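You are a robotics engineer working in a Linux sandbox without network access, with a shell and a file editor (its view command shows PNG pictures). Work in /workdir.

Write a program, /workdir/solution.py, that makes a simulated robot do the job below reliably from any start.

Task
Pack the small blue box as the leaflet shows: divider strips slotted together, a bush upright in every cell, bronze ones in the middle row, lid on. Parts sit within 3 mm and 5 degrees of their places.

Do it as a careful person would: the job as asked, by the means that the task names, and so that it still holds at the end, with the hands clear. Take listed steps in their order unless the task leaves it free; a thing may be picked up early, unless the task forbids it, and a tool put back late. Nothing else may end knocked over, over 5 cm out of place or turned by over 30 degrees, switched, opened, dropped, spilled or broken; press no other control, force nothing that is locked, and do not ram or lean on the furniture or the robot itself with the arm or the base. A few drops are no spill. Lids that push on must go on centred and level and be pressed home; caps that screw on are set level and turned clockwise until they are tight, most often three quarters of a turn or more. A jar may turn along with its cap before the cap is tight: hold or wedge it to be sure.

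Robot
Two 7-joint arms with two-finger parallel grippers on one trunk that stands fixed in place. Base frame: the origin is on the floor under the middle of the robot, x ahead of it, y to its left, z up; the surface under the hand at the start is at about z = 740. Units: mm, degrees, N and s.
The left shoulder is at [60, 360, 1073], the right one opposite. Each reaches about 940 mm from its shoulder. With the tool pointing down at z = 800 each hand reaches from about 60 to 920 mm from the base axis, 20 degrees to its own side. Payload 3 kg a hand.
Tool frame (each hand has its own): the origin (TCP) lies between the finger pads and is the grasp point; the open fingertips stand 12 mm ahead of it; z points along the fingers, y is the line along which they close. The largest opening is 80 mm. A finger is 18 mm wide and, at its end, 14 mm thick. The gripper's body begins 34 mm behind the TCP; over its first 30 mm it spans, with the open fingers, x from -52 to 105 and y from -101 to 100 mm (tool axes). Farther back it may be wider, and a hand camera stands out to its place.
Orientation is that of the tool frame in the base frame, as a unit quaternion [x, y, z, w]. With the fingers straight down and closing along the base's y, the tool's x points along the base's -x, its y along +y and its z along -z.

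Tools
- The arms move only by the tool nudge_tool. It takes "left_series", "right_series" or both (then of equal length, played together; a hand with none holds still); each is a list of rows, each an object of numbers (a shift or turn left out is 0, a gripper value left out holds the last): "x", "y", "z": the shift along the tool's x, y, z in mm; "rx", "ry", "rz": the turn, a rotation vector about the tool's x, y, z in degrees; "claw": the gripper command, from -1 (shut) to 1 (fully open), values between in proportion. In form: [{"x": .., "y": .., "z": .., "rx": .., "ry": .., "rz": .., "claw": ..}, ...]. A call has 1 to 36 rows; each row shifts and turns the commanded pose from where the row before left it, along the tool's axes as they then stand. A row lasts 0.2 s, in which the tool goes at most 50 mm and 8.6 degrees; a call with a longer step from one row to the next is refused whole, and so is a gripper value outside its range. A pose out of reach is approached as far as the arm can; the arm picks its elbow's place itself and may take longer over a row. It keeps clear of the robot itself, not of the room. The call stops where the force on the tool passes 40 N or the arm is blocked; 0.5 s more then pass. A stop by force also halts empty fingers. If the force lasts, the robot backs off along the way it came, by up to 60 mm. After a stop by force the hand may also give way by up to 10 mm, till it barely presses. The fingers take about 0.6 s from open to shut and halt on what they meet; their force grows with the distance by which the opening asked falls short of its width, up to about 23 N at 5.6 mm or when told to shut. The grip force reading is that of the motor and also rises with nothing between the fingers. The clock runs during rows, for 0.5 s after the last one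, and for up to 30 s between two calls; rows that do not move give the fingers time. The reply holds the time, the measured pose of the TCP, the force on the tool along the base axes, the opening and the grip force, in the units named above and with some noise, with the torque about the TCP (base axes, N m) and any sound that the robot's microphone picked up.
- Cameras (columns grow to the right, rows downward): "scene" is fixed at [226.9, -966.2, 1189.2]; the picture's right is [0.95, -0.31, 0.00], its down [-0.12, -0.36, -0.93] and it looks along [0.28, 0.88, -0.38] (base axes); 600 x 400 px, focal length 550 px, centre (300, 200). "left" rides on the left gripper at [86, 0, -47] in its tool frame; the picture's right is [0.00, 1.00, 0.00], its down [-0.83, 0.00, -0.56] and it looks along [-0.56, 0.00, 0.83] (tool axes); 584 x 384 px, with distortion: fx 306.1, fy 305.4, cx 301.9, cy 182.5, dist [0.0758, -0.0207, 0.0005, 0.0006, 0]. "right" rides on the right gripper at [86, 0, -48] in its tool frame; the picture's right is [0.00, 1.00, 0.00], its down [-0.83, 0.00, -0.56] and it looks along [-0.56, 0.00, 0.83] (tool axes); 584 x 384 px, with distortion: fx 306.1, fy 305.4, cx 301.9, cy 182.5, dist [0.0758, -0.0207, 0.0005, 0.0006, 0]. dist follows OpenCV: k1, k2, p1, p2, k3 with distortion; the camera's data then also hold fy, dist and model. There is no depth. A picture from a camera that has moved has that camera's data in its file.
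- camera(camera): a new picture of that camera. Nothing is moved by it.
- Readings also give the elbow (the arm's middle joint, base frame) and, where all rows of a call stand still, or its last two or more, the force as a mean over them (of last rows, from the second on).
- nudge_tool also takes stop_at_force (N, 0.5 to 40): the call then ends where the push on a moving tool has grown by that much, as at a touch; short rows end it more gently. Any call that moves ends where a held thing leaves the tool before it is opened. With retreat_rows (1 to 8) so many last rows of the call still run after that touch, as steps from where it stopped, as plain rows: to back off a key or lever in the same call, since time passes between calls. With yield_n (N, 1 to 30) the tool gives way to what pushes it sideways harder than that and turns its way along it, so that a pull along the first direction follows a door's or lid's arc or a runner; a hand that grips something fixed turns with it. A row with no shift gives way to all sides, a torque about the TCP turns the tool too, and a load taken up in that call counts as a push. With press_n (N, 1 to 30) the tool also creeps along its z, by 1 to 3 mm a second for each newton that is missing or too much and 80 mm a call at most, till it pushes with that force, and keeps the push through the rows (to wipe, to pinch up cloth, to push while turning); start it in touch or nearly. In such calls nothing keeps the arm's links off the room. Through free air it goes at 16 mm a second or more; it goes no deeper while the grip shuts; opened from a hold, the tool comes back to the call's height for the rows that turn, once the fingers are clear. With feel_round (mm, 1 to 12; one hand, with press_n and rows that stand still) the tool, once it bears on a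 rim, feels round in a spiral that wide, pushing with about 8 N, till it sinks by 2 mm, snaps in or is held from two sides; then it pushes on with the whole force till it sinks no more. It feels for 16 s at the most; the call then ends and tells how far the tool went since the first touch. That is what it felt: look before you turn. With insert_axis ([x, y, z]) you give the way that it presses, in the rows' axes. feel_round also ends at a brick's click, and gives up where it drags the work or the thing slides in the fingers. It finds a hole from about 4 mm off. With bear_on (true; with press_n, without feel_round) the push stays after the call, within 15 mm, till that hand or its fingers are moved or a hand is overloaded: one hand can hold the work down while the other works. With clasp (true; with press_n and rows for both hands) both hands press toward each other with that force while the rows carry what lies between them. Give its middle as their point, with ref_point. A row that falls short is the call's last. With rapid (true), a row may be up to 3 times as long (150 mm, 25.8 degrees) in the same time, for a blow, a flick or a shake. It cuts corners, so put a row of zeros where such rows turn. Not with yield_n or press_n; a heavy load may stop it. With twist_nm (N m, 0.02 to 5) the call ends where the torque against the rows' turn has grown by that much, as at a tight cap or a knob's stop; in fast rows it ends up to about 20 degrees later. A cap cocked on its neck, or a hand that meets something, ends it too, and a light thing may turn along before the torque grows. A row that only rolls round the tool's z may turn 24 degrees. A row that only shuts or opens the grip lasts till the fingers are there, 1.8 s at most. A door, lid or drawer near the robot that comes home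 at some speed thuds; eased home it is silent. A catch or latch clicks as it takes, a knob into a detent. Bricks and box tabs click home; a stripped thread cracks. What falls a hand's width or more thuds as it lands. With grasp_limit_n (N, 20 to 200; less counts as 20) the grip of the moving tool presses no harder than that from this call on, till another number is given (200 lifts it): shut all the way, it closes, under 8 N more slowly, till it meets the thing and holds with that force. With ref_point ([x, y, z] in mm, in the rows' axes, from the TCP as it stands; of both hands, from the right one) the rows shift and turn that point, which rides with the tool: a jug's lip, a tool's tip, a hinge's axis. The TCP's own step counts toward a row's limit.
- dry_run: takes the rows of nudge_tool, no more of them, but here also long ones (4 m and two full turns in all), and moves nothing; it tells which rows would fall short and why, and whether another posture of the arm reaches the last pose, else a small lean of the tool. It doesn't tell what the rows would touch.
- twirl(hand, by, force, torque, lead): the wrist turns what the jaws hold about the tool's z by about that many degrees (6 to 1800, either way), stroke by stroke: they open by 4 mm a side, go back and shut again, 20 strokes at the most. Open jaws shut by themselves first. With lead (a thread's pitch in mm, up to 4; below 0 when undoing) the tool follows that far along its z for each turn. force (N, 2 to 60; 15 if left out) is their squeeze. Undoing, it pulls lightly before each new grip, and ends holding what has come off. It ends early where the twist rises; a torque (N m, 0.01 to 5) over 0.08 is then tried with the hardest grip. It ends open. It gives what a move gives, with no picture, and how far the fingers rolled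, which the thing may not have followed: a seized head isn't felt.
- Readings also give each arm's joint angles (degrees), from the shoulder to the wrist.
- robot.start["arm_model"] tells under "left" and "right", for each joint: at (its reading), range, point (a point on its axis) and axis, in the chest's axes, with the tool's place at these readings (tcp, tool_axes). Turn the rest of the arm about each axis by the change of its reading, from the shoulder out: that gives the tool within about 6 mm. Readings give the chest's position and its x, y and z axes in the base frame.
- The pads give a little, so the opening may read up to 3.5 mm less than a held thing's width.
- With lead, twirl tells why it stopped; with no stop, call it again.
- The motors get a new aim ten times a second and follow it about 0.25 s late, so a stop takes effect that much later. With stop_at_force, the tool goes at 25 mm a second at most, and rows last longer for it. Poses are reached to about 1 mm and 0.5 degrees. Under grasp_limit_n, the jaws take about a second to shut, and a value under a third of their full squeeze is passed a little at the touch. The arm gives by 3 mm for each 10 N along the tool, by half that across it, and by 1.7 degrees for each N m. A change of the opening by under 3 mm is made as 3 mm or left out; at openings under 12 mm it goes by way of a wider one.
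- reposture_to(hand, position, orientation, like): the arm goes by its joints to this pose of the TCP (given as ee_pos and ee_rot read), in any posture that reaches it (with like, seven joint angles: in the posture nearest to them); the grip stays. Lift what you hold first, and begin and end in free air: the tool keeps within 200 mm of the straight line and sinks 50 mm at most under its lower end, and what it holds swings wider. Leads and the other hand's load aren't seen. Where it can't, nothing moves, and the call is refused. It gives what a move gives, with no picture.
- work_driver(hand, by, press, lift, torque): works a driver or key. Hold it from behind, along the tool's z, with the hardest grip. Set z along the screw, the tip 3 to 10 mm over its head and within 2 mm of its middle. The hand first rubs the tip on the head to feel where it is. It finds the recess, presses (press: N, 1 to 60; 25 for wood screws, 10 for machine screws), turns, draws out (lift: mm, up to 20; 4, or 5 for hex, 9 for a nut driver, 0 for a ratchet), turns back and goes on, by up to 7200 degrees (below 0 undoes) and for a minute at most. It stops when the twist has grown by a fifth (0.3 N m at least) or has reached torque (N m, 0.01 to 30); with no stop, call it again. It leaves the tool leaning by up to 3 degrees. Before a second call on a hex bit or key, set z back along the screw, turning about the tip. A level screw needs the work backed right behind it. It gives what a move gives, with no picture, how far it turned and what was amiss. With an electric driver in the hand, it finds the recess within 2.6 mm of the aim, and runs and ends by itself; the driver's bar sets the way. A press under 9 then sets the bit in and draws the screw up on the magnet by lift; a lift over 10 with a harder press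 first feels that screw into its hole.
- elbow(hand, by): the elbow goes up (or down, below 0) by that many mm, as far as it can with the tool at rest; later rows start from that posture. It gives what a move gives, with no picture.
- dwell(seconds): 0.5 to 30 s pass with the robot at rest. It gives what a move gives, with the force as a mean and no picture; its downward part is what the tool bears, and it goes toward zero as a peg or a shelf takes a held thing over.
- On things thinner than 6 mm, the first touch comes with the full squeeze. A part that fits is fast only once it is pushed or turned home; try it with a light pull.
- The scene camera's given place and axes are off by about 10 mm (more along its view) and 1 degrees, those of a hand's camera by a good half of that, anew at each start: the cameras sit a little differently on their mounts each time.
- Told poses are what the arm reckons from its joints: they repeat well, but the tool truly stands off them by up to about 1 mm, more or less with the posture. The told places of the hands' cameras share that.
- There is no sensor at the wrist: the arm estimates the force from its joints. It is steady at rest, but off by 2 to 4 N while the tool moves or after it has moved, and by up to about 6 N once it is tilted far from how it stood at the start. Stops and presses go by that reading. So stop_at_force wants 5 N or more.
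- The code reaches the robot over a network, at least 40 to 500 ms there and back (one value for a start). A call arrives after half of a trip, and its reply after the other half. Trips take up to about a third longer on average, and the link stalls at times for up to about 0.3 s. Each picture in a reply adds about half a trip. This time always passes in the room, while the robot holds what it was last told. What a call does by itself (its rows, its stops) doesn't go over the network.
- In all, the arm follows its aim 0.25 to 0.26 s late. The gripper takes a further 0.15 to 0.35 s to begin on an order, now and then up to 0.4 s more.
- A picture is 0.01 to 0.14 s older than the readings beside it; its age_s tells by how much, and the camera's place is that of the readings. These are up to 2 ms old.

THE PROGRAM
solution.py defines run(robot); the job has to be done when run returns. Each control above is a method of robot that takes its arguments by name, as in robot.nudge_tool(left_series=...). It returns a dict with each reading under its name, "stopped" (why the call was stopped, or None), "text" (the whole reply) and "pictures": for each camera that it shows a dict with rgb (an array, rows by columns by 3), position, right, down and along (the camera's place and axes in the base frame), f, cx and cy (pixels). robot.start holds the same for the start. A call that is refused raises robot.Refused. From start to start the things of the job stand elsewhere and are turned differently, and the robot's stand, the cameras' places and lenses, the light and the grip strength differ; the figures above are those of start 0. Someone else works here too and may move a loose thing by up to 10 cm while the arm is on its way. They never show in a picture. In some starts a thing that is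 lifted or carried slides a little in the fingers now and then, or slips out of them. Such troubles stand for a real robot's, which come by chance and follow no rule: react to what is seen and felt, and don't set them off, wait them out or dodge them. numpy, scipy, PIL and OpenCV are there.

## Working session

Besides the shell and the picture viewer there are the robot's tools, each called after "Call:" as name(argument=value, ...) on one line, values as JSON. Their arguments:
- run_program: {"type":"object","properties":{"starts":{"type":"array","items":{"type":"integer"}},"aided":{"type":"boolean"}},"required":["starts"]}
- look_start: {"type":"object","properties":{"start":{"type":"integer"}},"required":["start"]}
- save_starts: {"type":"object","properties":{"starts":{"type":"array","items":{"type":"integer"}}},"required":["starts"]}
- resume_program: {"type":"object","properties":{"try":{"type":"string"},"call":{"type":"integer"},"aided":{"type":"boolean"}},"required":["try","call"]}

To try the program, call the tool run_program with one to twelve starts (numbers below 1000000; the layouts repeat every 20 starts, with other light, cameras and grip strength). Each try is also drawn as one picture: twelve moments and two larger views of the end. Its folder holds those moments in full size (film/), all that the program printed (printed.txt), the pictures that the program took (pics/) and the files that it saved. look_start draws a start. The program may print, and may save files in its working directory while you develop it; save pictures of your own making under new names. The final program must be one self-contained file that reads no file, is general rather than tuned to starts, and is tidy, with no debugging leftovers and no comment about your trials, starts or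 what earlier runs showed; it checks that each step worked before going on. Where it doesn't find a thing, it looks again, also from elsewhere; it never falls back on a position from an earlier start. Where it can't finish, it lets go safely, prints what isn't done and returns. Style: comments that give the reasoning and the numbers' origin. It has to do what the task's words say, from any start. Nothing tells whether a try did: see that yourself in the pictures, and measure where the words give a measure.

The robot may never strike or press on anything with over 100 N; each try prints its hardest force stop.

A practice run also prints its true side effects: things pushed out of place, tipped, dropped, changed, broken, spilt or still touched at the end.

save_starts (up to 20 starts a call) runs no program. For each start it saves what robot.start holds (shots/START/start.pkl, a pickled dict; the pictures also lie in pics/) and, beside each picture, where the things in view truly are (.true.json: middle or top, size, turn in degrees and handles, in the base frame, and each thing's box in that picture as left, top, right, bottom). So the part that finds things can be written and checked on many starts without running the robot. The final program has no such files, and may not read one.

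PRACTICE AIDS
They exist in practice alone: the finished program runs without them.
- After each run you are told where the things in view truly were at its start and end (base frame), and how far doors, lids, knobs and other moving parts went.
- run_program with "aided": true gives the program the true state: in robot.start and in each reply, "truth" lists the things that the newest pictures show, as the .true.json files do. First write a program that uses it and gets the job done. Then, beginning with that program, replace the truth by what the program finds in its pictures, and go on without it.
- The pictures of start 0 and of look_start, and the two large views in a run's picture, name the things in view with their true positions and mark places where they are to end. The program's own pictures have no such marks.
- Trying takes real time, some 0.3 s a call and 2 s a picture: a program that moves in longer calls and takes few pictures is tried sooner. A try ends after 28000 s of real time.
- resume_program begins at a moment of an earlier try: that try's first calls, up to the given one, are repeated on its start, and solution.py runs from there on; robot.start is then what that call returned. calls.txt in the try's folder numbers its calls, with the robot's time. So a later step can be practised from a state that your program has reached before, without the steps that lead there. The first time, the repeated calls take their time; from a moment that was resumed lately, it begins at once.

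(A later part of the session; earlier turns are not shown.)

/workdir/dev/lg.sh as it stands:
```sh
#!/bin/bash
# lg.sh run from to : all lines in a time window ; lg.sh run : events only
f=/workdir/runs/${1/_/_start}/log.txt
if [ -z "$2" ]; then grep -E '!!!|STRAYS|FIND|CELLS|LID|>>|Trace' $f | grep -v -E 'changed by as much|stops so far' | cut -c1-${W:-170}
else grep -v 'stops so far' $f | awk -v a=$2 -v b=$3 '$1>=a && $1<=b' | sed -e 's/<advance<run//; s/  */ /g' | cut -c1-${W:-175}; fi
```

Call:
run_program(starts=[66,68,69,74,75,78,79,80,82,83,84,85], aided=true)

```text
start 66: the program ran to its end; ended at 941 s after 449 calls; force stops 0; side effects: none; picture: runs/023_start66/film.png
truly, at the start (base frame, mm): small transit box middle [705.0, -2.0, 763.0], turned 92.0 degrees; long divider strip middle [606.0, 226.0, 762.0], turned -71.0 degrees; long divider strip middle [635.0, 236.0, 762.0], turned -71.0 degrees; short divider strip middle [521.0, 197.0, 762.0], turned -71.0 degrees; short divider strip middle [550.0, 206.0, 762.0], turned -71.0 degrees; short divider strip middle [578.0, 216.0, 762.0], turned -71.0 degrees; steel bush middle [595.0, -224.0, 760.0], turned 156.0 degrees; steel bush middle [712.0, -317.0, 760.0], turned 24.0 degrees; steel bush middle [759.0, -535.0, 760.0], turned -141.0 degrees; steel bush middle [539.0, -387.0, 760.0], turned -36.0 degrees; bronze bush middle [770.0, -387.0, 760.0], turned -41.0 degrees; bronze bush middle [852.0, -401.0, 760.0], turned 124.0 degrees; bronze bush middle [647.0, -399.0, 760.0], turned -83.0 degrees; bronze bush middle [509.0, -474.0, 760.0], turned 159.0 degrees; steel bush middle [658.0, -518.0, 760.0], turned 93.0 degrees; steel bush middle [574.0, -300.0,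 760.0], turned 42.0 degrees
truly, at the end (base frame, mm): small transit box middle [685.0, -2.0, 763.0], turned 93.0 degrees; long divider strip middle [707.0, -1.0, 760.0], turned -87.0 degrees; long divider strip middle [663.0, -4.0, 760.0], turned -87.0 degrees; short divider strip middle [684.0, -2.0, 760.0], turned 3.0 degrees; short divider strip middle [686.0, -47.0, 760.0], turned 3.0 degrees; short divider strip middle [683.0, 41.0, 760.0], turned 3.0 degrees; steel bush middle [725.0, 65.0, 764.0], turned -118.0 degrees; steel bush middle [726.0, 20.0, 764.0], turned -135.0 degrees; steel bush middle [640.0, 17.0, 764.0], turned 88.0 degrees; steel bush middle [637.0, 61.0, 764.0], turned 90.0 degrees; bronze bush middle [687.0, -69.0, 764.0], turned -158.0 degrees; bronze bush middle [686.0, -24.0, 764.0], turned -176.0 degrees; bronze bush middle [681.0, 64.0, 764.0], turned -46.0 degrees; bronze bush middle [684.0, 20.0, 764.0], turned -175.0 degrees; steel bush middle [643.0, -27.0, 764.0], turned 75.0 degrees; steel bush middle [644.0, -70.0, 764.0], turned 56.0 degrees
Setback: the fingers missed the bush
Setback: a part slipped out of the right hand
The box is packed.
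t 940.6 real 934 looks 141

start 68: the program ran to its end; ended at 681 s after 396 calls; force stops 0; side effects: none; picture: runs/023_start68/film.png
truly, at the start (base frame, mm): small transit box middle [531.0, 2.0, 763.0], turned -95.0 degrees; long divider strip middle [445.0, 336.0, 762.0], turned -67.0 degrees; long divider strip middle [473.0, 348.0, 762.0], turned -67.0 degrees; short divider strip middle [363.0, 301.0, 762.0], turned -67.0 degrees; short divider strip middle [390.0, 313.0, 762.0], turned -67.0 degrees; short divider strip middle [418.0, 325.0, 762.0], turned -67.0 degrees; steel bush middle [550.0, -478.0, 760.0], turned 72.0 degrees; steel bush middle [616.0, -145.0, 760.0], turned -83.0 degrees; steel bush middle [494.0, 164.0, 760.0], turned 21.0 degrees; steel bush middle [423.0, 200.0, 760.0], turned 81.0 degrees; bronze bush middle [521.0, -160.0, 760.0], turned -73.0 degrees; bronze bush middle [629.0, -433.0, 760.0], turned 59.0 degrees; bronze bush middle [450.0, -169.0, 760.0], turned -52.0 degrees; bronze bush middle [676.0, -296.0, 760.0], turned -99.0 degrees; steel bush middle [333.0, 45.0, 760.0], turned 84.0 degrees; steel bush middle [362.0, -219.0, 760.0], turned 154.0 degrees
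truly, at the end (base frame, mm): small transit box middle [532.0, 2.0, 763.0], turned -94.0 degrees; long divider strip middle [554.0, 0.0, 760.0], turned -94.0 degrees; long divider strip middle [510.0, 3.0, 760.0], turned -94.0 degrees; short divider strip middle [532.0, 2.0, 760.0], turned -4.0 degrees; short divider strip middle [529.0, -42.0, 760.0], turned 176.0 degrees; short divider strip middle [535.0, 46.0, 760.0], turned -4.0 degrees; steel bush middle [490.0, 27.0, 764.0], turned 141.0 degrees; steel bush middle [571.0, -68.0, 764.0], turned 16.0 degrees; steel bush middle [580.0, 65.0, 764.0], turned -58.0 degrees; steel bush middle [483.0, -60.0, 764.0], turned -29.0 degrees; bronze bush middle [526.0, -64.0, 764.0], turned -140.0 degrees; bronze bush middle [534.0, 25.0, 764.0], turned 99.0 degrees; bronze bush middle [537.0, 67.0, 764.0], turned -43.0 degrees; bronze bush middle [531.0, -20.0, 764.0], turned -46.0 degrees; steel bush middle [577.0, 21.0, 764.0], turned 136.0 degrees; steel bush middle [493.0, 71.0, 764.0], turned 58.0 degrees
Setback: a part slipped out of the right hand
Setback: a part slipped out of the left hand
The box is packed.
t 681.0 real 752 looks 120

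start 69: the program ran to its end; ended at 797 s after 467 calls; force stops 0; side effects: none; picture: runs/023_start69/film.png
truly, at the start (base frame, mm): small transit box middle [727.0, -130.0, 763.0], turned 16.0 degrees; long divider strip middle [607.0, 206.0, 762.0], turned -105.0 degrees; long divider strip middle [636.0, 198.0, 762.0], turned -105.0 degrees; short divider strip middle [519.0, 229.0, 762.0], turned -105.0 degrees; short divider strip middle [548.0, 221.0, 762.0], turned -105.0 degrees; short divider strip middle [578.0, 214.0, 762.0], turned -105.0 degrees; steel bush middle [601.0, -307.0, 760.0], turned 154.0 degrees; steel bush middle [778.0, -540.0, 760.0], turned -58.0 degrees; steel bush middle [695.0, 14.0, 760.0], turned 18.0 degrees; steel bush middle [818.0, -347.0, 760.0], turned 97.0 degrees; bronze bush middle [846.0, -553.0, 760.0], turned 79.0 degrees; bronze bush middle [779.0, -407.0, 760.0], turned 25.0 degrees; bronze bush middle [579.0, -479.0, 760.0], turned 22.0 degrees; bronze bush middle [573.0, -105.0, 760.0], turned 171.0 degrees; steel bush middle [640.0, -545.0, 760.0], turned -130.0 degrees; steel bush middle [570.0, -205.0, 760.0], turned -7.0 degrees
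truly, at the end (base frame, mm): small transit box middle [683.0, -57.0, 763.0], turned 18.0 degrees; long divider strip middle [689.0, -78.0, 760.0], turned 18.0 degrees; long divider strip middle [676.0, -36.0, 760.0], turned -162.0 degrees; short divider strip middle [682.0, -57.0, 760.0], turned -72.0 degrees; short divider strip middle [641.0, -70.0, 760.0], turned -72.0 degrees; short divider strip middle [724.0, -44.0, 760.0], turned -73.0 degrees; steel bush middle [675.0, -104.0, 764.0], turned -100.0 degrees; steel bush middle [691.0, -9.0, 764.0], turned -10.0 degrees; steel bush middle [633.0, -119.0, 764.0], turned -165.0 degrees; steel bush middle [717.0, -93.0, 764.0], turned 24.0 degrees; bronze bush middle [703.0, -52.0, 764.0], turned -77.0 degrees; bronze bush middle [747.0, -39.0, 764.0], turned -152.0 degrees; bronze bush middle [662.0, -65.0, 764.0], turned 58.0 degrees; bronze bush middle [619.0, -77.0, 764.0], turned -53.0 degrees; steel bush middle [649.0, -22.0, 764.0], turned -83.0 degrees; steel bush middle [759.0, -80.0, 764.0], turned -96.0 degrees
Setback: a part slipped out of the right hand
Setback: a part slipped out of the right hand
The box is packed.
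t 797.4 real 868 looks 141

start 74: the program ran to its end; ended at 830 s after 419 calls; force stops 0; side effects: none; picture: runs/023_start74/film.png
truly, at the start (base frame, mm): small transit box middle [573.0, 46.0, 763.0], turned -163.0 degrees; long divider strip middle [592.0, 250.0, 762.0], turned -96.0 degrees; long divider strip middle [622.0, 247.0, 762.0], turned -96.0 degrees; short divider strip middle [502.0, 260.0, 762.0], turned -96.0 degrees; short divider strip middle [532.0, 256.0, 762.0], turned -96.0 degrees; short divider strip middle [562.0, 253.0, 762.0], turned -96.0 degrees; steel bush middle [574.0, -344.0, 760.0], turned 69.0 degrees; steel bush middle [687.0, -238.0, 760.0], turned 73.0 degrees; steel bush middle [672.0, -149.0, 760.0], turned 73.0 degrees; steel bush middle [732.0, -16.0, 760.0], turned -11.0 degrees; bronze bush middle [790.0, -164.0, 760.0], turned -1.0 degrees; bronze bush middle [499.0, -212.0, 760.0], turned 85.0 degrees; bronze bush middle [795.0, 19.0, 760.0], turned -61.0 degrees; bronze bush middle [755.0, -347.0, 760.0], turned -163.0 degrees; steel bush middle [594.0, -205.0, 760.0], turned 155.0 degrees; steel bush middle [641.0, -470.0, 760.0], turned 112.0 degrees
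truly, at the end (base frame, mm): small transit box middle [575.0, 46.0, 763.0], turned -163.0 degrees; long divider strip middle [582.0, 25.0, 760.0], turned -163.0 degrees; long divider strip middle [568.0, 67.0, 760.0], turned -163.0 degrees; short divider strip middle [575.0, 46.0, 760.0], turned -73.0 degrees; short divider strip middle [533.0, 34.0, 760.0], turned -73.0 degrees; short divider strip middle [617.0, 59.0, 760.0], turned -73.0 degrees; steel bush middle [625.0, 107.0, 764.0], turned 24.0 degrees; steel bush middle [498.0, 68.0, 764.0], turned 1.0 degrees; steel bush middle [567.0, -2.0, 764.0], turned -177.0 degrees; steel bush middle [525.0, -16.0, 764.0], turned -169.0 degrees; bronze bush middle [638.0, 65.0, 764.0], turned 64.0 degrees; bronze bush middle [512.0, 26.0, 764.0], turned 60.0 degrees; bronze bush middle [595.0, 52.0, 764.0], turned -98.0 degrees; bronze bush middle [554.0, 40.0, 764.0], turned -128.0 degrees; steel bush middle [609.0, 11.0, 764.0], turned 171.0 degrees; steel bush middle [583.0, 95.0, 764.0], turned 66.0 degrees
Setback: a part slipped out of the right hand
Setback: a part slipped out of the right hand
The box is packed.
t 829.8 real 817 looks 125

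start 75: the program ran to its end; ended at 681 s after 372 calls; force stops 0; side effects: none; picture: runs/023_start75/film.png
truly, at the start (base frame, mm): small transit box middle [731.0, -4.0, 763.0], turned 45.0 degrees; long divider strip middle [593.0, 252.0, 762.0], turned -110.0 degrees; long divider strip middle [621.0, 242.0, 762.0], turned -110.0 degrees; short divider strip middle [508.0, 282.0, 762.0], turned -110.0 degrees; short divider strip middle [536.0, 272.0, 762.0], turned -110.0 degrees; short divider strip middle [565.0, 262.0, 762.0], turned -110.0 degrees; steel bush middle [748.0, -347.0, 760.0], turned -107.0 degrees; steel bush middle [817.0, -173.0, 760.0], turned 102.0 degrees; steel bush middle [560.0, -153.0, 760.0], turned -147.0 degrees; steel bush middle [746.0, -161.0, 760.0], turned 126.0 degrees; bronze bush middle [694.0, -233.0, 760.0], turned -12.0 degrees; bronze bush middle [633.0, -348.0, 760.0], turned -142.0 degrees; bronze bush middle [538.0, -469.0, 760.0], turned 78.0 degrees; bronze bush middle [569.0, 72.0, 760.0], turned 152.0 degrees; steel bush middle [514.0, -314.0, 760.0], turned 74.0 degrees; steel bush middle [630.0, -445.0, 760.0], turned -55.0 degrees
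truly, at the end (base frame, mm): small transit box middle [690.0, -15.0, 763.0], turned 46.0 degrees; long divider strip middle [706.0, -31.0, 760.0], turned -134.0 degrees; long divider strip middle [674.0, 0.0, 760.0], turned -134.0 degrees; short divider strip middle [690.0, -15.0, 760.0], turned -44.0 degrees; short divider strip middle [660.0, -47.0, 760.0], turned -44.0 degrees; short divider strip middle [721.0, 17.0, 760.0], turned -44.0 degrees; steel bush middle [704.0, 63.0, 764.0], turned -167.0 degrees; steel bush middle [737.0, -30.0, 764.0], turned -47.0 degrees; steel bush middle [706.0, -62.0, 764.0], turned -55.0 degrees; steel bush middle [768.0, 2.0, 764.0], turned 50.0 degrees; bronze bush middle [736.0, 31.0, 764.0], turned 95.0 degrees; bronze bush middle [675.0, -30.0, 764.0], turned -115.0 degrees; bronze bush middle [705.0, 0.0, 764.0], turned 124.0 degrees; bronze bush middle [644.0, -62.0, 764.0], turned -58.0 degrees; steel bush middle [644.0, 0.0, 764.0], turned 104.0 degrees; steel bush middle [673.0, 31.0, 764.0], turned -9.0 degrees
The box is packed.
t 680.5 real 740 looks 108

start 78: the program ran to its end; ended at 960 s after 583 calls; force stops 0; side effects: none; picture: runs/023_start78/film.png
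truly, at the start (base frame, mm): small transit box middle [707.0, -13.0, 763.0], turned -58.0 degrees; long divider strip middle [616.0, 212.0, 762.0], turned -82.0 degrees; long divider strip middle [646.0, 216.0, 762.0], turned -82.0 degrees; short divider strip middle [527.0, 200.0, 762.0], turned -82.0 degrees; short divider strip middle [557.0, 204.0, 762.0], turned -82.0 degrees; short divider strip middle [587.0, 208.0, 762.0], turned -82.0 degrees; steel bush middle [608.0, -422.0, 760.0], turned 173.0 degrees; steel bush middle [774.0, -299.0, 760.0], turned -147.0 degrees; steel bush middle [544.0, 23.0, 760.0], turned -122.0 degrees; steel bush middle [681.0, -426.0, 760.0], turned 7.0 degrees; bronze bush middle [637.0, -216.0, 760.0], turned -75.0 degrees; bronze bush middle [561.0, -47.0, 760.0], turned 26.0 degrees; bronze bush middle [804.0, -192.0, 760.0], turned 54.0 degrees; bronze bush middle [671.0, -312.0, 760.0], turned 114.0 degrees; steel bush middle [500.0, -177.0, 760.0], turned 38.0 degrees; steel bush middle [563.0, -262.0, 760.0], turned 165.0 degrees
truly, at the end (base frame, mm): small transit box middle [699.0, -2.0, 763.0], turned -58.0 degrees; long divider strip middle [717.0, 9.0, 760.0], turned -58.0 degrees; long divider strip middle [680.0, -14.0, 760.0], turned -58.0 degrees; short divider strip middle [698.0, -2.0, 760.0], turned -148.0 degrees; short divider strip middle [722.0, -40.0, 760.0], turned -148.0 degrees; short divider strip middle [675.0, 34.0, 760.0], turned -148.0 degrees; steel bush middle [673.0, -43.0, 764.0], turned -142.0 degrees; steel bush middle [748.0, 3.0, 764.0], turned -10.0 degrees; steel bush middle [771.0, -35.0, 764.0], turned 131.0 degrees; steel bush middle [627.0, 31.0, 764.0], turned -51.0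 degrees; bronze bush middle [711.0, -22.0, 764.0], turned -58.0 degrees; bronze bush middle [733.0, -59.0, 764.0], turned -97.0 degrees; bronze bush middle [663.0, 54.0, 764.0], turned 163.0 degrees; bronze bush middle [688.0, 17.0, 764.0], turned 131.0 degrees; steel bush middle [701.0, 77.0, 764.0], turned 129.0 degrees; steel bush middle [697.0, -81.0, 764.0], turned 20.0 degrees
Setback: a part slipped out of the right hand
Setback: the fingers missed the bush
Setback: a part slipped out of the right hand
Setback: a part slipped out of the right hand
Setback: a part slipped out of the right hand
The box is packed.
t 959.8 real 1017 looks 192

start 79: the program ran to its end; ended at 708 s after 356 calls; force stops 0; side effects: none; picture: runs/023_start79/film.png
truly, at the start (base frame, mm): small transit box middle [646.0, 98.0, 763.0], turned 76.0 degrees; long divider strip middle [481.0, 250.0, 762.0], turned -88.0 degrees; long divider strip middle [511.0, 251.0, 762.0], turned -88.0 degrees; short divider strip middle [391.0, 246.0, 762.0], turned -88.0 degrees; short divider strip middle [421.0, 248.0, 762.0], turned -88.0 degrees; short divider strip middle [451.0, 249.0, 762.0], turned -88.0 degrees; steel bush middle [666.0, -58.0, 760.0], turned -92.0 degrees; steel bush middle [473.0, -270.0, 760.0], turned -64.0 degrees; steel bush middle [542.0, -412.0, 760.0], turned 52.0 degrees; steel bush middle [551.0, -137.0, 760.0], turned 112.0 degrees; bronze bush middle [593.0, -232.0, 760.0], turned 55.0 degrees; bronze bush middle [624.0, -406.0, 760.0], turned 167.0 degrees; bronze bush middle [387.0, -262.0, 760.0], turned 140.0 degrees; bronze bush middle [739.0, -305.0, 760.0], turned -15.0 degrees; steel bush middle [518.0, -21.0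, 760.0], turned -67.0 degrees; steel bush middle [426.0, -95.0, 760.0], turned -157.0 degrees
truly, at the end (base frame, mm): small transit box middle [620.0, 81.0, 763.0], turned 76.0 degrees; long divider strip middle [641.0, 76.0, 760.0], turned -104.0 degrees; long divider strip middle [599.0, 87.0, 760.0], turned -104.0 degrees; short divider strip middle [620.0, 82.0, 760.0], turned -14.0 degrees; short divider strip middle [610.0, 38.0, 760.0], turned -14.0 degrees; short divider strip middle [631.0, 124.0, 760.0], turned -14.0 degrees; steel bush middle [680.0, 135.0, 764.0], turned 174.0 degrees; steel bush middle [573.0, 70.0, 764.0], turned -34.0 degrees; steel bush middle [583.0, 114.0, 764.0], turned 8.0 degrees; steel bush middle [657.0, 51.0, 764.0], turned -172.0 degrees; bronze bush middle [604.0, 18.0, 764.0], turned -96.0 degrees; bronze bush middle [625.0, 103.0, 764.0], turned -150.0 degrees; bronze bush middle [615.0, 61.0, 764.0], turned 169.0 degrees; bronze bush middle [637.0, 146.0, 764.0], turned 107.0 degrees; steel bush middle [648.0, 8.0, 764.0], turned -153.0 degrees; steel bush middle [562.0, 28.0, 764.0], turned 118.0 degrees
The box is packed.
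t 707.9 real 733 looks 107

start 80: the program ran to its end; ended at 656 s after 360 calls; force stops 0; side effects: none; picture: runs/023_start80/film.png
truly, at the start (base frame, mm): small transit box middle [541.0, 18.0, 763.0], turned -89.0 degrees; long divider strip middle [440.0, 223.0, 762.0], turned -67.0 degrees; long divider strip middle [468.0, 235.0, 762.0], turned -67.0 degrees; short divider strip middle [357.0, 189.0, 762.0], turned -67.0 degrees; short divider strip middle [385.0, 200.0, 762.0], turned -67.0 degrees; short divider strip middle [412.0, 212.0, 762.0], turned -67.0 degrees; steel bush middle [526.0, -200.0, 760.0], turned -59.0 degrees; steel bush middle [417.0, -381.0, 760.0], turned 4.0 degrees; steel bush middle [413.0, -194.0, 760.0], turned -78.0 degrees; steel bush middle [366.0, -302.0, 760.0], turned 67.0 degrees; bronze bush middle [648.0, -427.0, 760.0], turned -71.0 degrees; bronze bush middle [646.0, -488.0, 760.0], turned 110.0 degrees; bronze bush middle [504.0, -449.0, 760.0], turned 62.0 degrees; bronze bush middle [612.0, -186.0, 760.0], turned -92.0 degrees; steel bush middle [687.0, -236.0, 760.0], turned 94.0 degrees; steel bush middle [684.0, -170.0, 760.0], turned 7.0 degrees
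truly, at the end (base frame, mm): small transit box middle [539.0, 17.0, 763.0], turned -88.0 degrees; long divider strip middle [561.0, 18.0, 760.0], turned -88.0 degrees; long divider strip middle [517.0, 17.0, 760.0], turned -88.0 degrees; short divider strip middle [539.0, 17.0, 760.0], turned 2.0 degrees; short divider strip middle [541.0, -27.0, 760.0], turned 1.0 degrees; short divider strip middle [539.0, 62.0, 760.0], turned 1.0 degrees; steel bush middle [583.0, -4.0, 764.0], turned 139.0 degrees; steel bush middle [494.0, 38.0, 764.0], turned -130.0 degrees; steel bush middle [498.0, -50.0, 764.0], turned 32.0 degrees; steel bush middle [496.0, -5.0, 764.0], turned 97.0 degrees; bronze bush middle [538.0, 83.0, 764.0], turned -98.0 degrees; bronze bush middle [538.0, 39.0, 764.0], turned 157.0 degrees; bronze bush middle [540.0, -6.0, 764.0], turned 107.0 degrees; bronze bush middle [542.0, -50.0, 764.0], turned -135.0 degrees; steel bush middle [493.0, 82.0, 764.0], turned -72.0 degrees; steel bush middle [582.0, 40.0, 764.0], turned 49.0 degrees
Setback: a bush isn't where it was
The box is packed.
t 655.7 real 686 looks 107

start 82: the program ran to its end; ended at 784 s after 371 calls; force stops 0; side effects: none; picture: runs/023_start82/film.png
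truly, at the start (base frame, mm): small transit box middle [667.0, -37.0, 763.0], turned -94.0 degrees; long divider strip middle [649.0, 221.0, 762.0], turned -101.0 degrees; long divider strip middle [679.0, 216.0, 762.0], turned -101.0 degrees; short divider strip middle [561.0, 238.0, 762.0], turned -101.0 degrees; short divider strip middle [590.0, 233.0, 762.0], turned -101.0 degrees; short divider strip middle [620.0, 227.0, 762.0], turned -101.0 degrees; steel bush middle [602.0, -326.0, 760.0], turned -8.0 degrees; steel bush middle [525.0, -198.0, 760.0], turned -45.0 degrees; steel bush middle [500.0, -474.0, 760.0], turned -133.0 degrees; steel bush middle [829.0, -349.0, 760.0], turned -20.0 degrees; bronze bush middle [596.0, -464.0, 760.0], turned -49.0 degrees; bronze bush middle [703.0, -313.0, 760.0], turned -134.0 degrees; bronze bush middle [614.0, -227.0, 760.0], turned -170.0 degrees; bronze bush middle [755.0, -181.0, 760.0], turned 122.0 degrees; steel bush middle [537.0, -105.0, 760.0], turned 160.0 degrees; steel bush middle [644.0, -394.0, 760.0], turned 79.0 degrees
truly, at the end (base frame, mm): small transit box middle [667.0, -35.0, 763.0], turned -94.0 degrees; long divider strip middle [689.0, -36.0, 760.0], turned -94.0 degrees; long divider strip middle [645.0, -34.0, 760.0], turned -94.0 degrees; short divider strip middle [667.0, -35.0, 760.0], turned 176.0 degrees; short divider strip middle [663.0, -78.0, 760.0], turned 176.0 degrees; short divider strip middle [670.0, 9.0, 760.0], turned 176.0 degrees; steel bush middle [712.0, -15.0, 764.0], turned -74.0 degrees; steel bush middle [709.0, -59.0, 764.0], turned 52.0 degrees; steel bush middle [622.0, -55.0, 764.0], turned 37.0 degrees; steel bush middle [618.0, -97.0, 764.0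], turned -175.0 degrees; bronze bush middle [667.0, -12.0, 764.0], turned -8.0 degrees; bronze bush middle [665.0, -56.0, 764.0], turned -106.0 degrees; bronze bush middle [670.0, 32.0, 764.0], turned -160.0 degrees; bronze bush middle [662.0, -100.0, 764.0], turned -3.0 degrees; steel bush middle [707.0, -103.0, 764.0], turned 162.0 degrees; steel bush middle [627.0, 34.0, 764.0], turned 88.0 degrees
Setback: a part slipped out of the right hand
The box is packed.
t 783.8 real 786 looks 108

start 83: the program ran to its end; ended at 829 s after 471 calls; force stops 0; side effects: none; picture: runs/023_start83/film.png
truly, at the start (base frame, mm): small transit box middle [790.0, -103.0, 763.0], turned -86.0 degrees; long divider strip middle [624.0, 178.0, 762.0], turned -88.0 degrees; long divider strip middle [654.0, 179.0, 762.0], turned -88.0 degrees; short divider strip middle [534.0, 175.0, 762.0], turned -88.0 degrees; short divider strip middle [564.0, 176.0, 762.0], turned -88.0 degrees; short divider strip middle [594.0, 177.0, 762.0], turned -88.0 degrees; steel bush middle [666.0, -105.0, 760.0], turned 161.0 degrees; steel bush middle [538.0, -571.0, 760.0], turned 12.0 degrees; steel bush middle [566.0, -12.0, 760.0], turned 49.0 degrees; steel bush middle [842.0, -420.0, 760.0], turned 34.0 degrees; bronze bush middle [690.0, -266.0, 760.0], turned 139.0 degrees; bronze bush middle [700.0, -411.0, 760.0], turned 2.0 degrees; bronze bush middle [543.0, -262.0, 760.0], turned -139.0 degrees; bronze bush middle [616.0, -201.0, 760.0], turned 174.0 degrees; steel bush middle [538.0, -343.0, 760.0], turned -179.0 degrees; steel bush middle [759.0, -520.0, 760.0], turned -57.0 degrees
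truly, at the end (base frame, mm): small transit box middle [687.0, -43.0, 763.0], turned -85.0 degrees; long divider strip middle [709.0, -42.0, 760.0], turned -85.0 degrees; long divider strip middle [665.0, -45.0, 760.0], turned -85.0 degrees; short divider strip middle [687.0, -43.0, 760.0], turned -175.0 degrees; short divider strip middle [691.0, -87.0, 760.0], turned -175.0 degrees; short divider strip middle [683.0, 0.0, 760.0], turned -175.0 degrees; steel bush middle [727.0, 26.0, 764.0], turned 103.0 degrees; steel bush middle [641.0, -25.0, 764.0], turned -164.0 degrees; steel bush middle [737.0, -105.0, 764.0], turned 43.0 degrees; steel bush middle [638.0, 19.0, 764.0], turned 158.0 degrees; bronze bush middle [682.0, 23.0, 764.0], turned 157.0 degrees; bronze bush middle [685.0, -21.0, 764.0], turned 36.0 degrees; bronze bush middle [689.0, -64.0, 764.0], turned -127.0 degrees; bronze bush middle [692.0, -109.0, 764.0], turned 76.0 degrees; steel bush middle [729.0, -17.0, 764.0], turned -72.0 degrees; steel bush middle [645.0, -70.0, 764.0], turned -7.0 degrees
Setback: a part slipped out of the right hand
Setback: a part slipped out of the right hand
The box is packed.
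t 828.5 real 868 looks 141

start 84: the program ran to its end; ended at 680 s after 358 calls; force stops 0; side effects: none; picture: runs/023_start84/film.png
truly, at the start (base frame, mm): small transit box middle [699.0, -56.0, 763.0], turned -83.0 degrees; long divider strip middle [573.0, 172.0, 762.0], turned -86.0 degrees; long divider strip middle [603.0, 174.0, 762.0], turned -86.0 degrees; short divider strip middle [483.0, 165.0, 762.0], turned -86.0 degrees; short divider strip middle [513.0, 167.0, 762.0], turned -86.0 degrees; short divider strip middle [543.0, 170.0, 762.0], turned -86.0 degrees; steel bush middle [578.0, -49.0, 760.0], turned -81.0 degrees; steel bush middle [679.0, -207.0, 760.0], turned 119.0 degrees; steel bush middle [519.0, 8.0, 760.0], turned -6.0 degrees; steel bush middle [766.0, -232.0, 760.0], turned 14.0 degrees; bronze bush middle [747.0, -292.0, 760.0], turned -178.0 degrees; bronze bush middle [669.0, -398.0, 760.0], turned 64.0 degrees; bronze bush middle [846.0, -422.0, 760.0], turned -124.0 degrees; bronze bush middle [512.0, -156.0, 760.0], turned 116.0 degrees; steel bush middle [543.0, -390.0, 760.0], turned 88.0 degrees; steel bush middle [692.0, -483.0, 760.0], turned 39.0 degrees
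truly, at the end (base frame, mm): small transit box middle [691.0, -44.0, 763.0], turned -83.0 degrees; long divider strip middle [713.0, -41.0, 760.0], turned -83.0 degrees; long divider strip middle [670.0, -47.0, 760.0], turned -83.0 degrees; short divider strip middle [691.0, -44.0, 760.0], turned -173.0 degrees; short divider strip middle [697.0, -88.0, 760.0], turned -173.0 degrees; short divider strip middle [686.0, 0.0, 760.0], turned -173.0 degrees; steel bush middle [744.0, -106.0, 764.0], turned -170.0 degrees; steel bush middle [738.0, -60.0, 764.0], turned 141.0 degrees; steel bush middle [733.0, -17.0, 764.0], turned 153.0 degrees; steel bush middle [656.0, -115.0, 764.0], turned 171.0 degrees; bronze bush middle [684.0, 20.0, 764.0], turned -141.0 degrees; bronze bush middle [694.0, -65.0, 764.0], turned 102.0 degrees; bronze bush middle [688.0, -21.0, 764.0], turned -54.0 degrees; bronze bush middle [700.0, -109.0, 764.0], turned 62.0 degrees; steel bush middle [640.0, 16.0, 764.0], turned 20.0 degrees; steel bush middle [650.0, -71.0, 764.0], turned -11.0 degrees
The box is packed.
t 679.5 real 710 looks 107

start 85: the program ran to its end; ended at 1603 s after 812 calls; force stops 0; side effects: none; picture: runs/023_start85/film.png
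truly, at the start (base frame, mm): small transit box middle [647.0, 53.0, 763.0], turned 7.0 degrees; long divider strip middle [635.0, 266.0, 762.0], turned -99.0 degrees; long divider strip middle [665.0, 261.0, 762.0], turned -99.0 degrees; short divider strip middle [546.0, 280.0, 762.0], turned -99.0 degrees; short divider strip middle [576.0, 275.0, 762.0], turned -99.0 degrees; short divider strip middle [606.0, 271.0, 762.0], turned -99.0 degrees; steel bush middle [573.0, -96.0, 760.0], turned 63.0 degrees; steel bush middle [696.0, -283.0, 760.0], turned -92.0 degrees; steel bush middle [547.0, -268.0, 760.0], turned -77.0 degrees; steel bush middle [768.0, -439.0, 760.0], turned 2.0 degrees; bronze bush middle [643.0, -221.0, 760.0], turned 73.0 degrees; bronze bush middle [741.0, -157.0, 760.0], turned 47.0 degrees; bronze bush middle [573.0, -210.0, 760.0], turned -179.0 degrees; bronze bush middle [696.0, -413.0, 760.0], turned -6.0 degrees; steel bush middle [570.0, -350.0, 760.0], turned -148.0 degrees; steel bush middle [885.0, -326.0, 760.0], turned -87.0 degrees
truly, at the end (base frame, mm): small transit box middle [647.0, 51.0, 763.0], turned 7.0 degrees; long divider strip middle [650.0, 30.0, 760.0], turned -173.0 degrees; long divider strip middle [644.0, 73.0, 760.0], turned -172.0 degrees; short divider strip middle [647.0, 51.0, 760.0], turned -82.0 degrees; short divider strip middle [603.0, 45.0, 760.0], turned -83.0 degrees; short divider strip middle [690.0, 57.0, 760.0], turned -83.0 degrees; steel bush middle [718.0, 17.0, 764.0], turned 3.0 degrees; steel bush middle [674.0, 10.0, 764.0], turned -72.0 degrees; steel bush middle [631.0, 4.0, 764.0], turned 38.0 degrees; steel bush middle [706.0, 103.0, 764.0], turned 158.0 degrees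; bronze bush middle [625.0, 48.0, 764.0], turned 96.0 degrees; bronze bush middle [582.0, 43.0, 764.0], turned -154.0 degrees; bronze bush middle [712.0, 60.0, 764.0], turned 19.0 degrees; bronze bush middle [668.0, 55.0, 764.0], turned 31.0 degrees; steel bush middle [575.0, 86.0, 764.0], turned -18.0 degrees; steel bush middle [619.0, 92.0, 764.0], turned -117.0 degrees
Setback: no steel bush was found
Setback: no steel bush was found
Setback: no steel bush was found
Setback: no steel bush was found
Setback: no steel bush was found
Setback: no steel bush was found
Setback: no steel bush was found
Setback: no steel bush was found
Setback: no steel bush was found
Setback: no steel bush was found
Setback: no steel bush was found
Setback: no steel bush was found
Not finished: 0 strips and 1 bushes aren't in their places, and the lid isn't on.
t 1603.0 real 1484 looks 301
```

```bash
cd /workdir; ls dev runs | head -80; wc -l dev/p1.py dev/p2.py dev/stray.py dev/lost.py dev/p3.py; dev/lg.sh 023_85 | tail -60
```

```text
dev:
ed.py
exlib.py
lg.sh
lost.py
m1.py
m2.py
mk.sh
mont.py
off.py
p1.py
p2.py
p3.py
p3_old.py
rebuild.py
stray.py
stray_old.py
t1.py
t10.py
t11.py
t12.py
t13.py
t14.py
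t15.py
t16.py
t17.py
t18.py
t19.py
t2.py
t20.py
t21.py
t22.py
t23.py
t24.py
t25.py
t26.py
t27.py
t28.py
t29.py
t3.py
t30.py
t31.py
t32.py
t33.py
t34.py
t35.py
t36.py
t37.py
t4.py
t5.py
t6.py
t7.py
t8.py
t9.py
tail.py
v0.py
vw.py
x_drop.py
x_knock.py
x_mount.py
x_sdrop.py
x_sdrop2.py
x_slip.py

runs:
002_start0
003_start0
004_start0
004_start1
004_start10
004_start3
004_start5
004_start8
005_start0
005_start1
005_start3
006_start0
006_start1
006_start5
007_start0
   406 dev/p1.py
   418 dev/p2.py
   166 dev/stray.py
   140 dev/lost.py
  1121 dev/p3.py
  2251 total
  47.5 CELLS - - - - - - - - - - - -
 239.9 CELLS - - - - - - - - - - - -
 564.8 !!! Setback no steel bush was found
 626.5 CELLS b0.8 b0.3 b0.1 b0.3 s0.2 s2.5 s0.9 s0.3 s0.5 s1.1 s0.7 -
 725.4 CELLS b0.9 b0.5 b0.2 b0.5 s0.1 - s1.1 s0.3 s0.4 s1.2 s0.6 -
 765.6 !!! Setback no steel bush was found
 824.8 CELLS b0.7 b0.4 b0.1 b0.5 s0.1 s0.6 s0.8 s0.2 s0.3 s1.2 s0.4 -
 837.6 !!! Setback no steel bush was found
 896.7 CELLS b0.8 b0.3 b0.2 b0.3 s0.1 s0.4 s0.9 s0.2 s0.4 s1.2 s0.7 -
 909.9 !!! Setback no steel bush was found
 981.0 CELLS b0.9 b0.5 b0.2 b0.6 s0.0 s0.6 s0.9 s0.2 s0.4 s1.2 s0.6 -
 993.8 !!! Setback no steel bush was found
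1053.4 CELLS b0.7 b0.6 b0.1 b0.6 s0.2 s0.5 s0.9 s0.3 s0.4 s1.2 s0.6 -
1065.8 !!! Setback no steel bush was found
1125.2 CELLS b0.8 b0.3 b0.1 b0.5 s0.1 s0.5 s0.9 s0.3 s0.5 s1.1 s0.6 -
1138.1 !!! Setback no steel bush was found
1206.4 CELLS b0.7 b0.6 b0.3 b0.4 s0.1 s0.5 s0.8 s0.5 s0.4 s1.2 s0.6 -
1219.0 !!! Setback no steel bush was found
1281.4 CELLS b0.7 b0.6 b0.1 b0.5 s0.1 s0.4 s0.7 s0.3 s0.4 s1.1 s0.5 -
1293.2 !!! Setback no steel bush was found
1353.6 CELLS b0.6 b0.5 b0.3 b0.4 s0.3 s0.5 s0.9 s0.4 s0.6 s1.0 s0.6 -
1366.0 !!! Setback no steel bush was found
1441.2 CELLS b0.8 b0.7 b0.2 b0.5 s0.2 s0.5 s1.0 s0.2 s0.4 s1.1 s0.6 -
1453.5 !!! Setback no steel bush was found
1513.6 CELLS b0.8 b0.6 b0.1 b0.6 s0.3 s0.5 s1.0 s0.2 s0.4 s1.0 s0.6 -
1525.7 !!! Setback no steel bush was found
1587.1 CELLS b0.8 b0.3 b0.2 b0.6 s0.1 s0.5 s0.8 s0.2 s0.6 s1.1 s0.6 -
```

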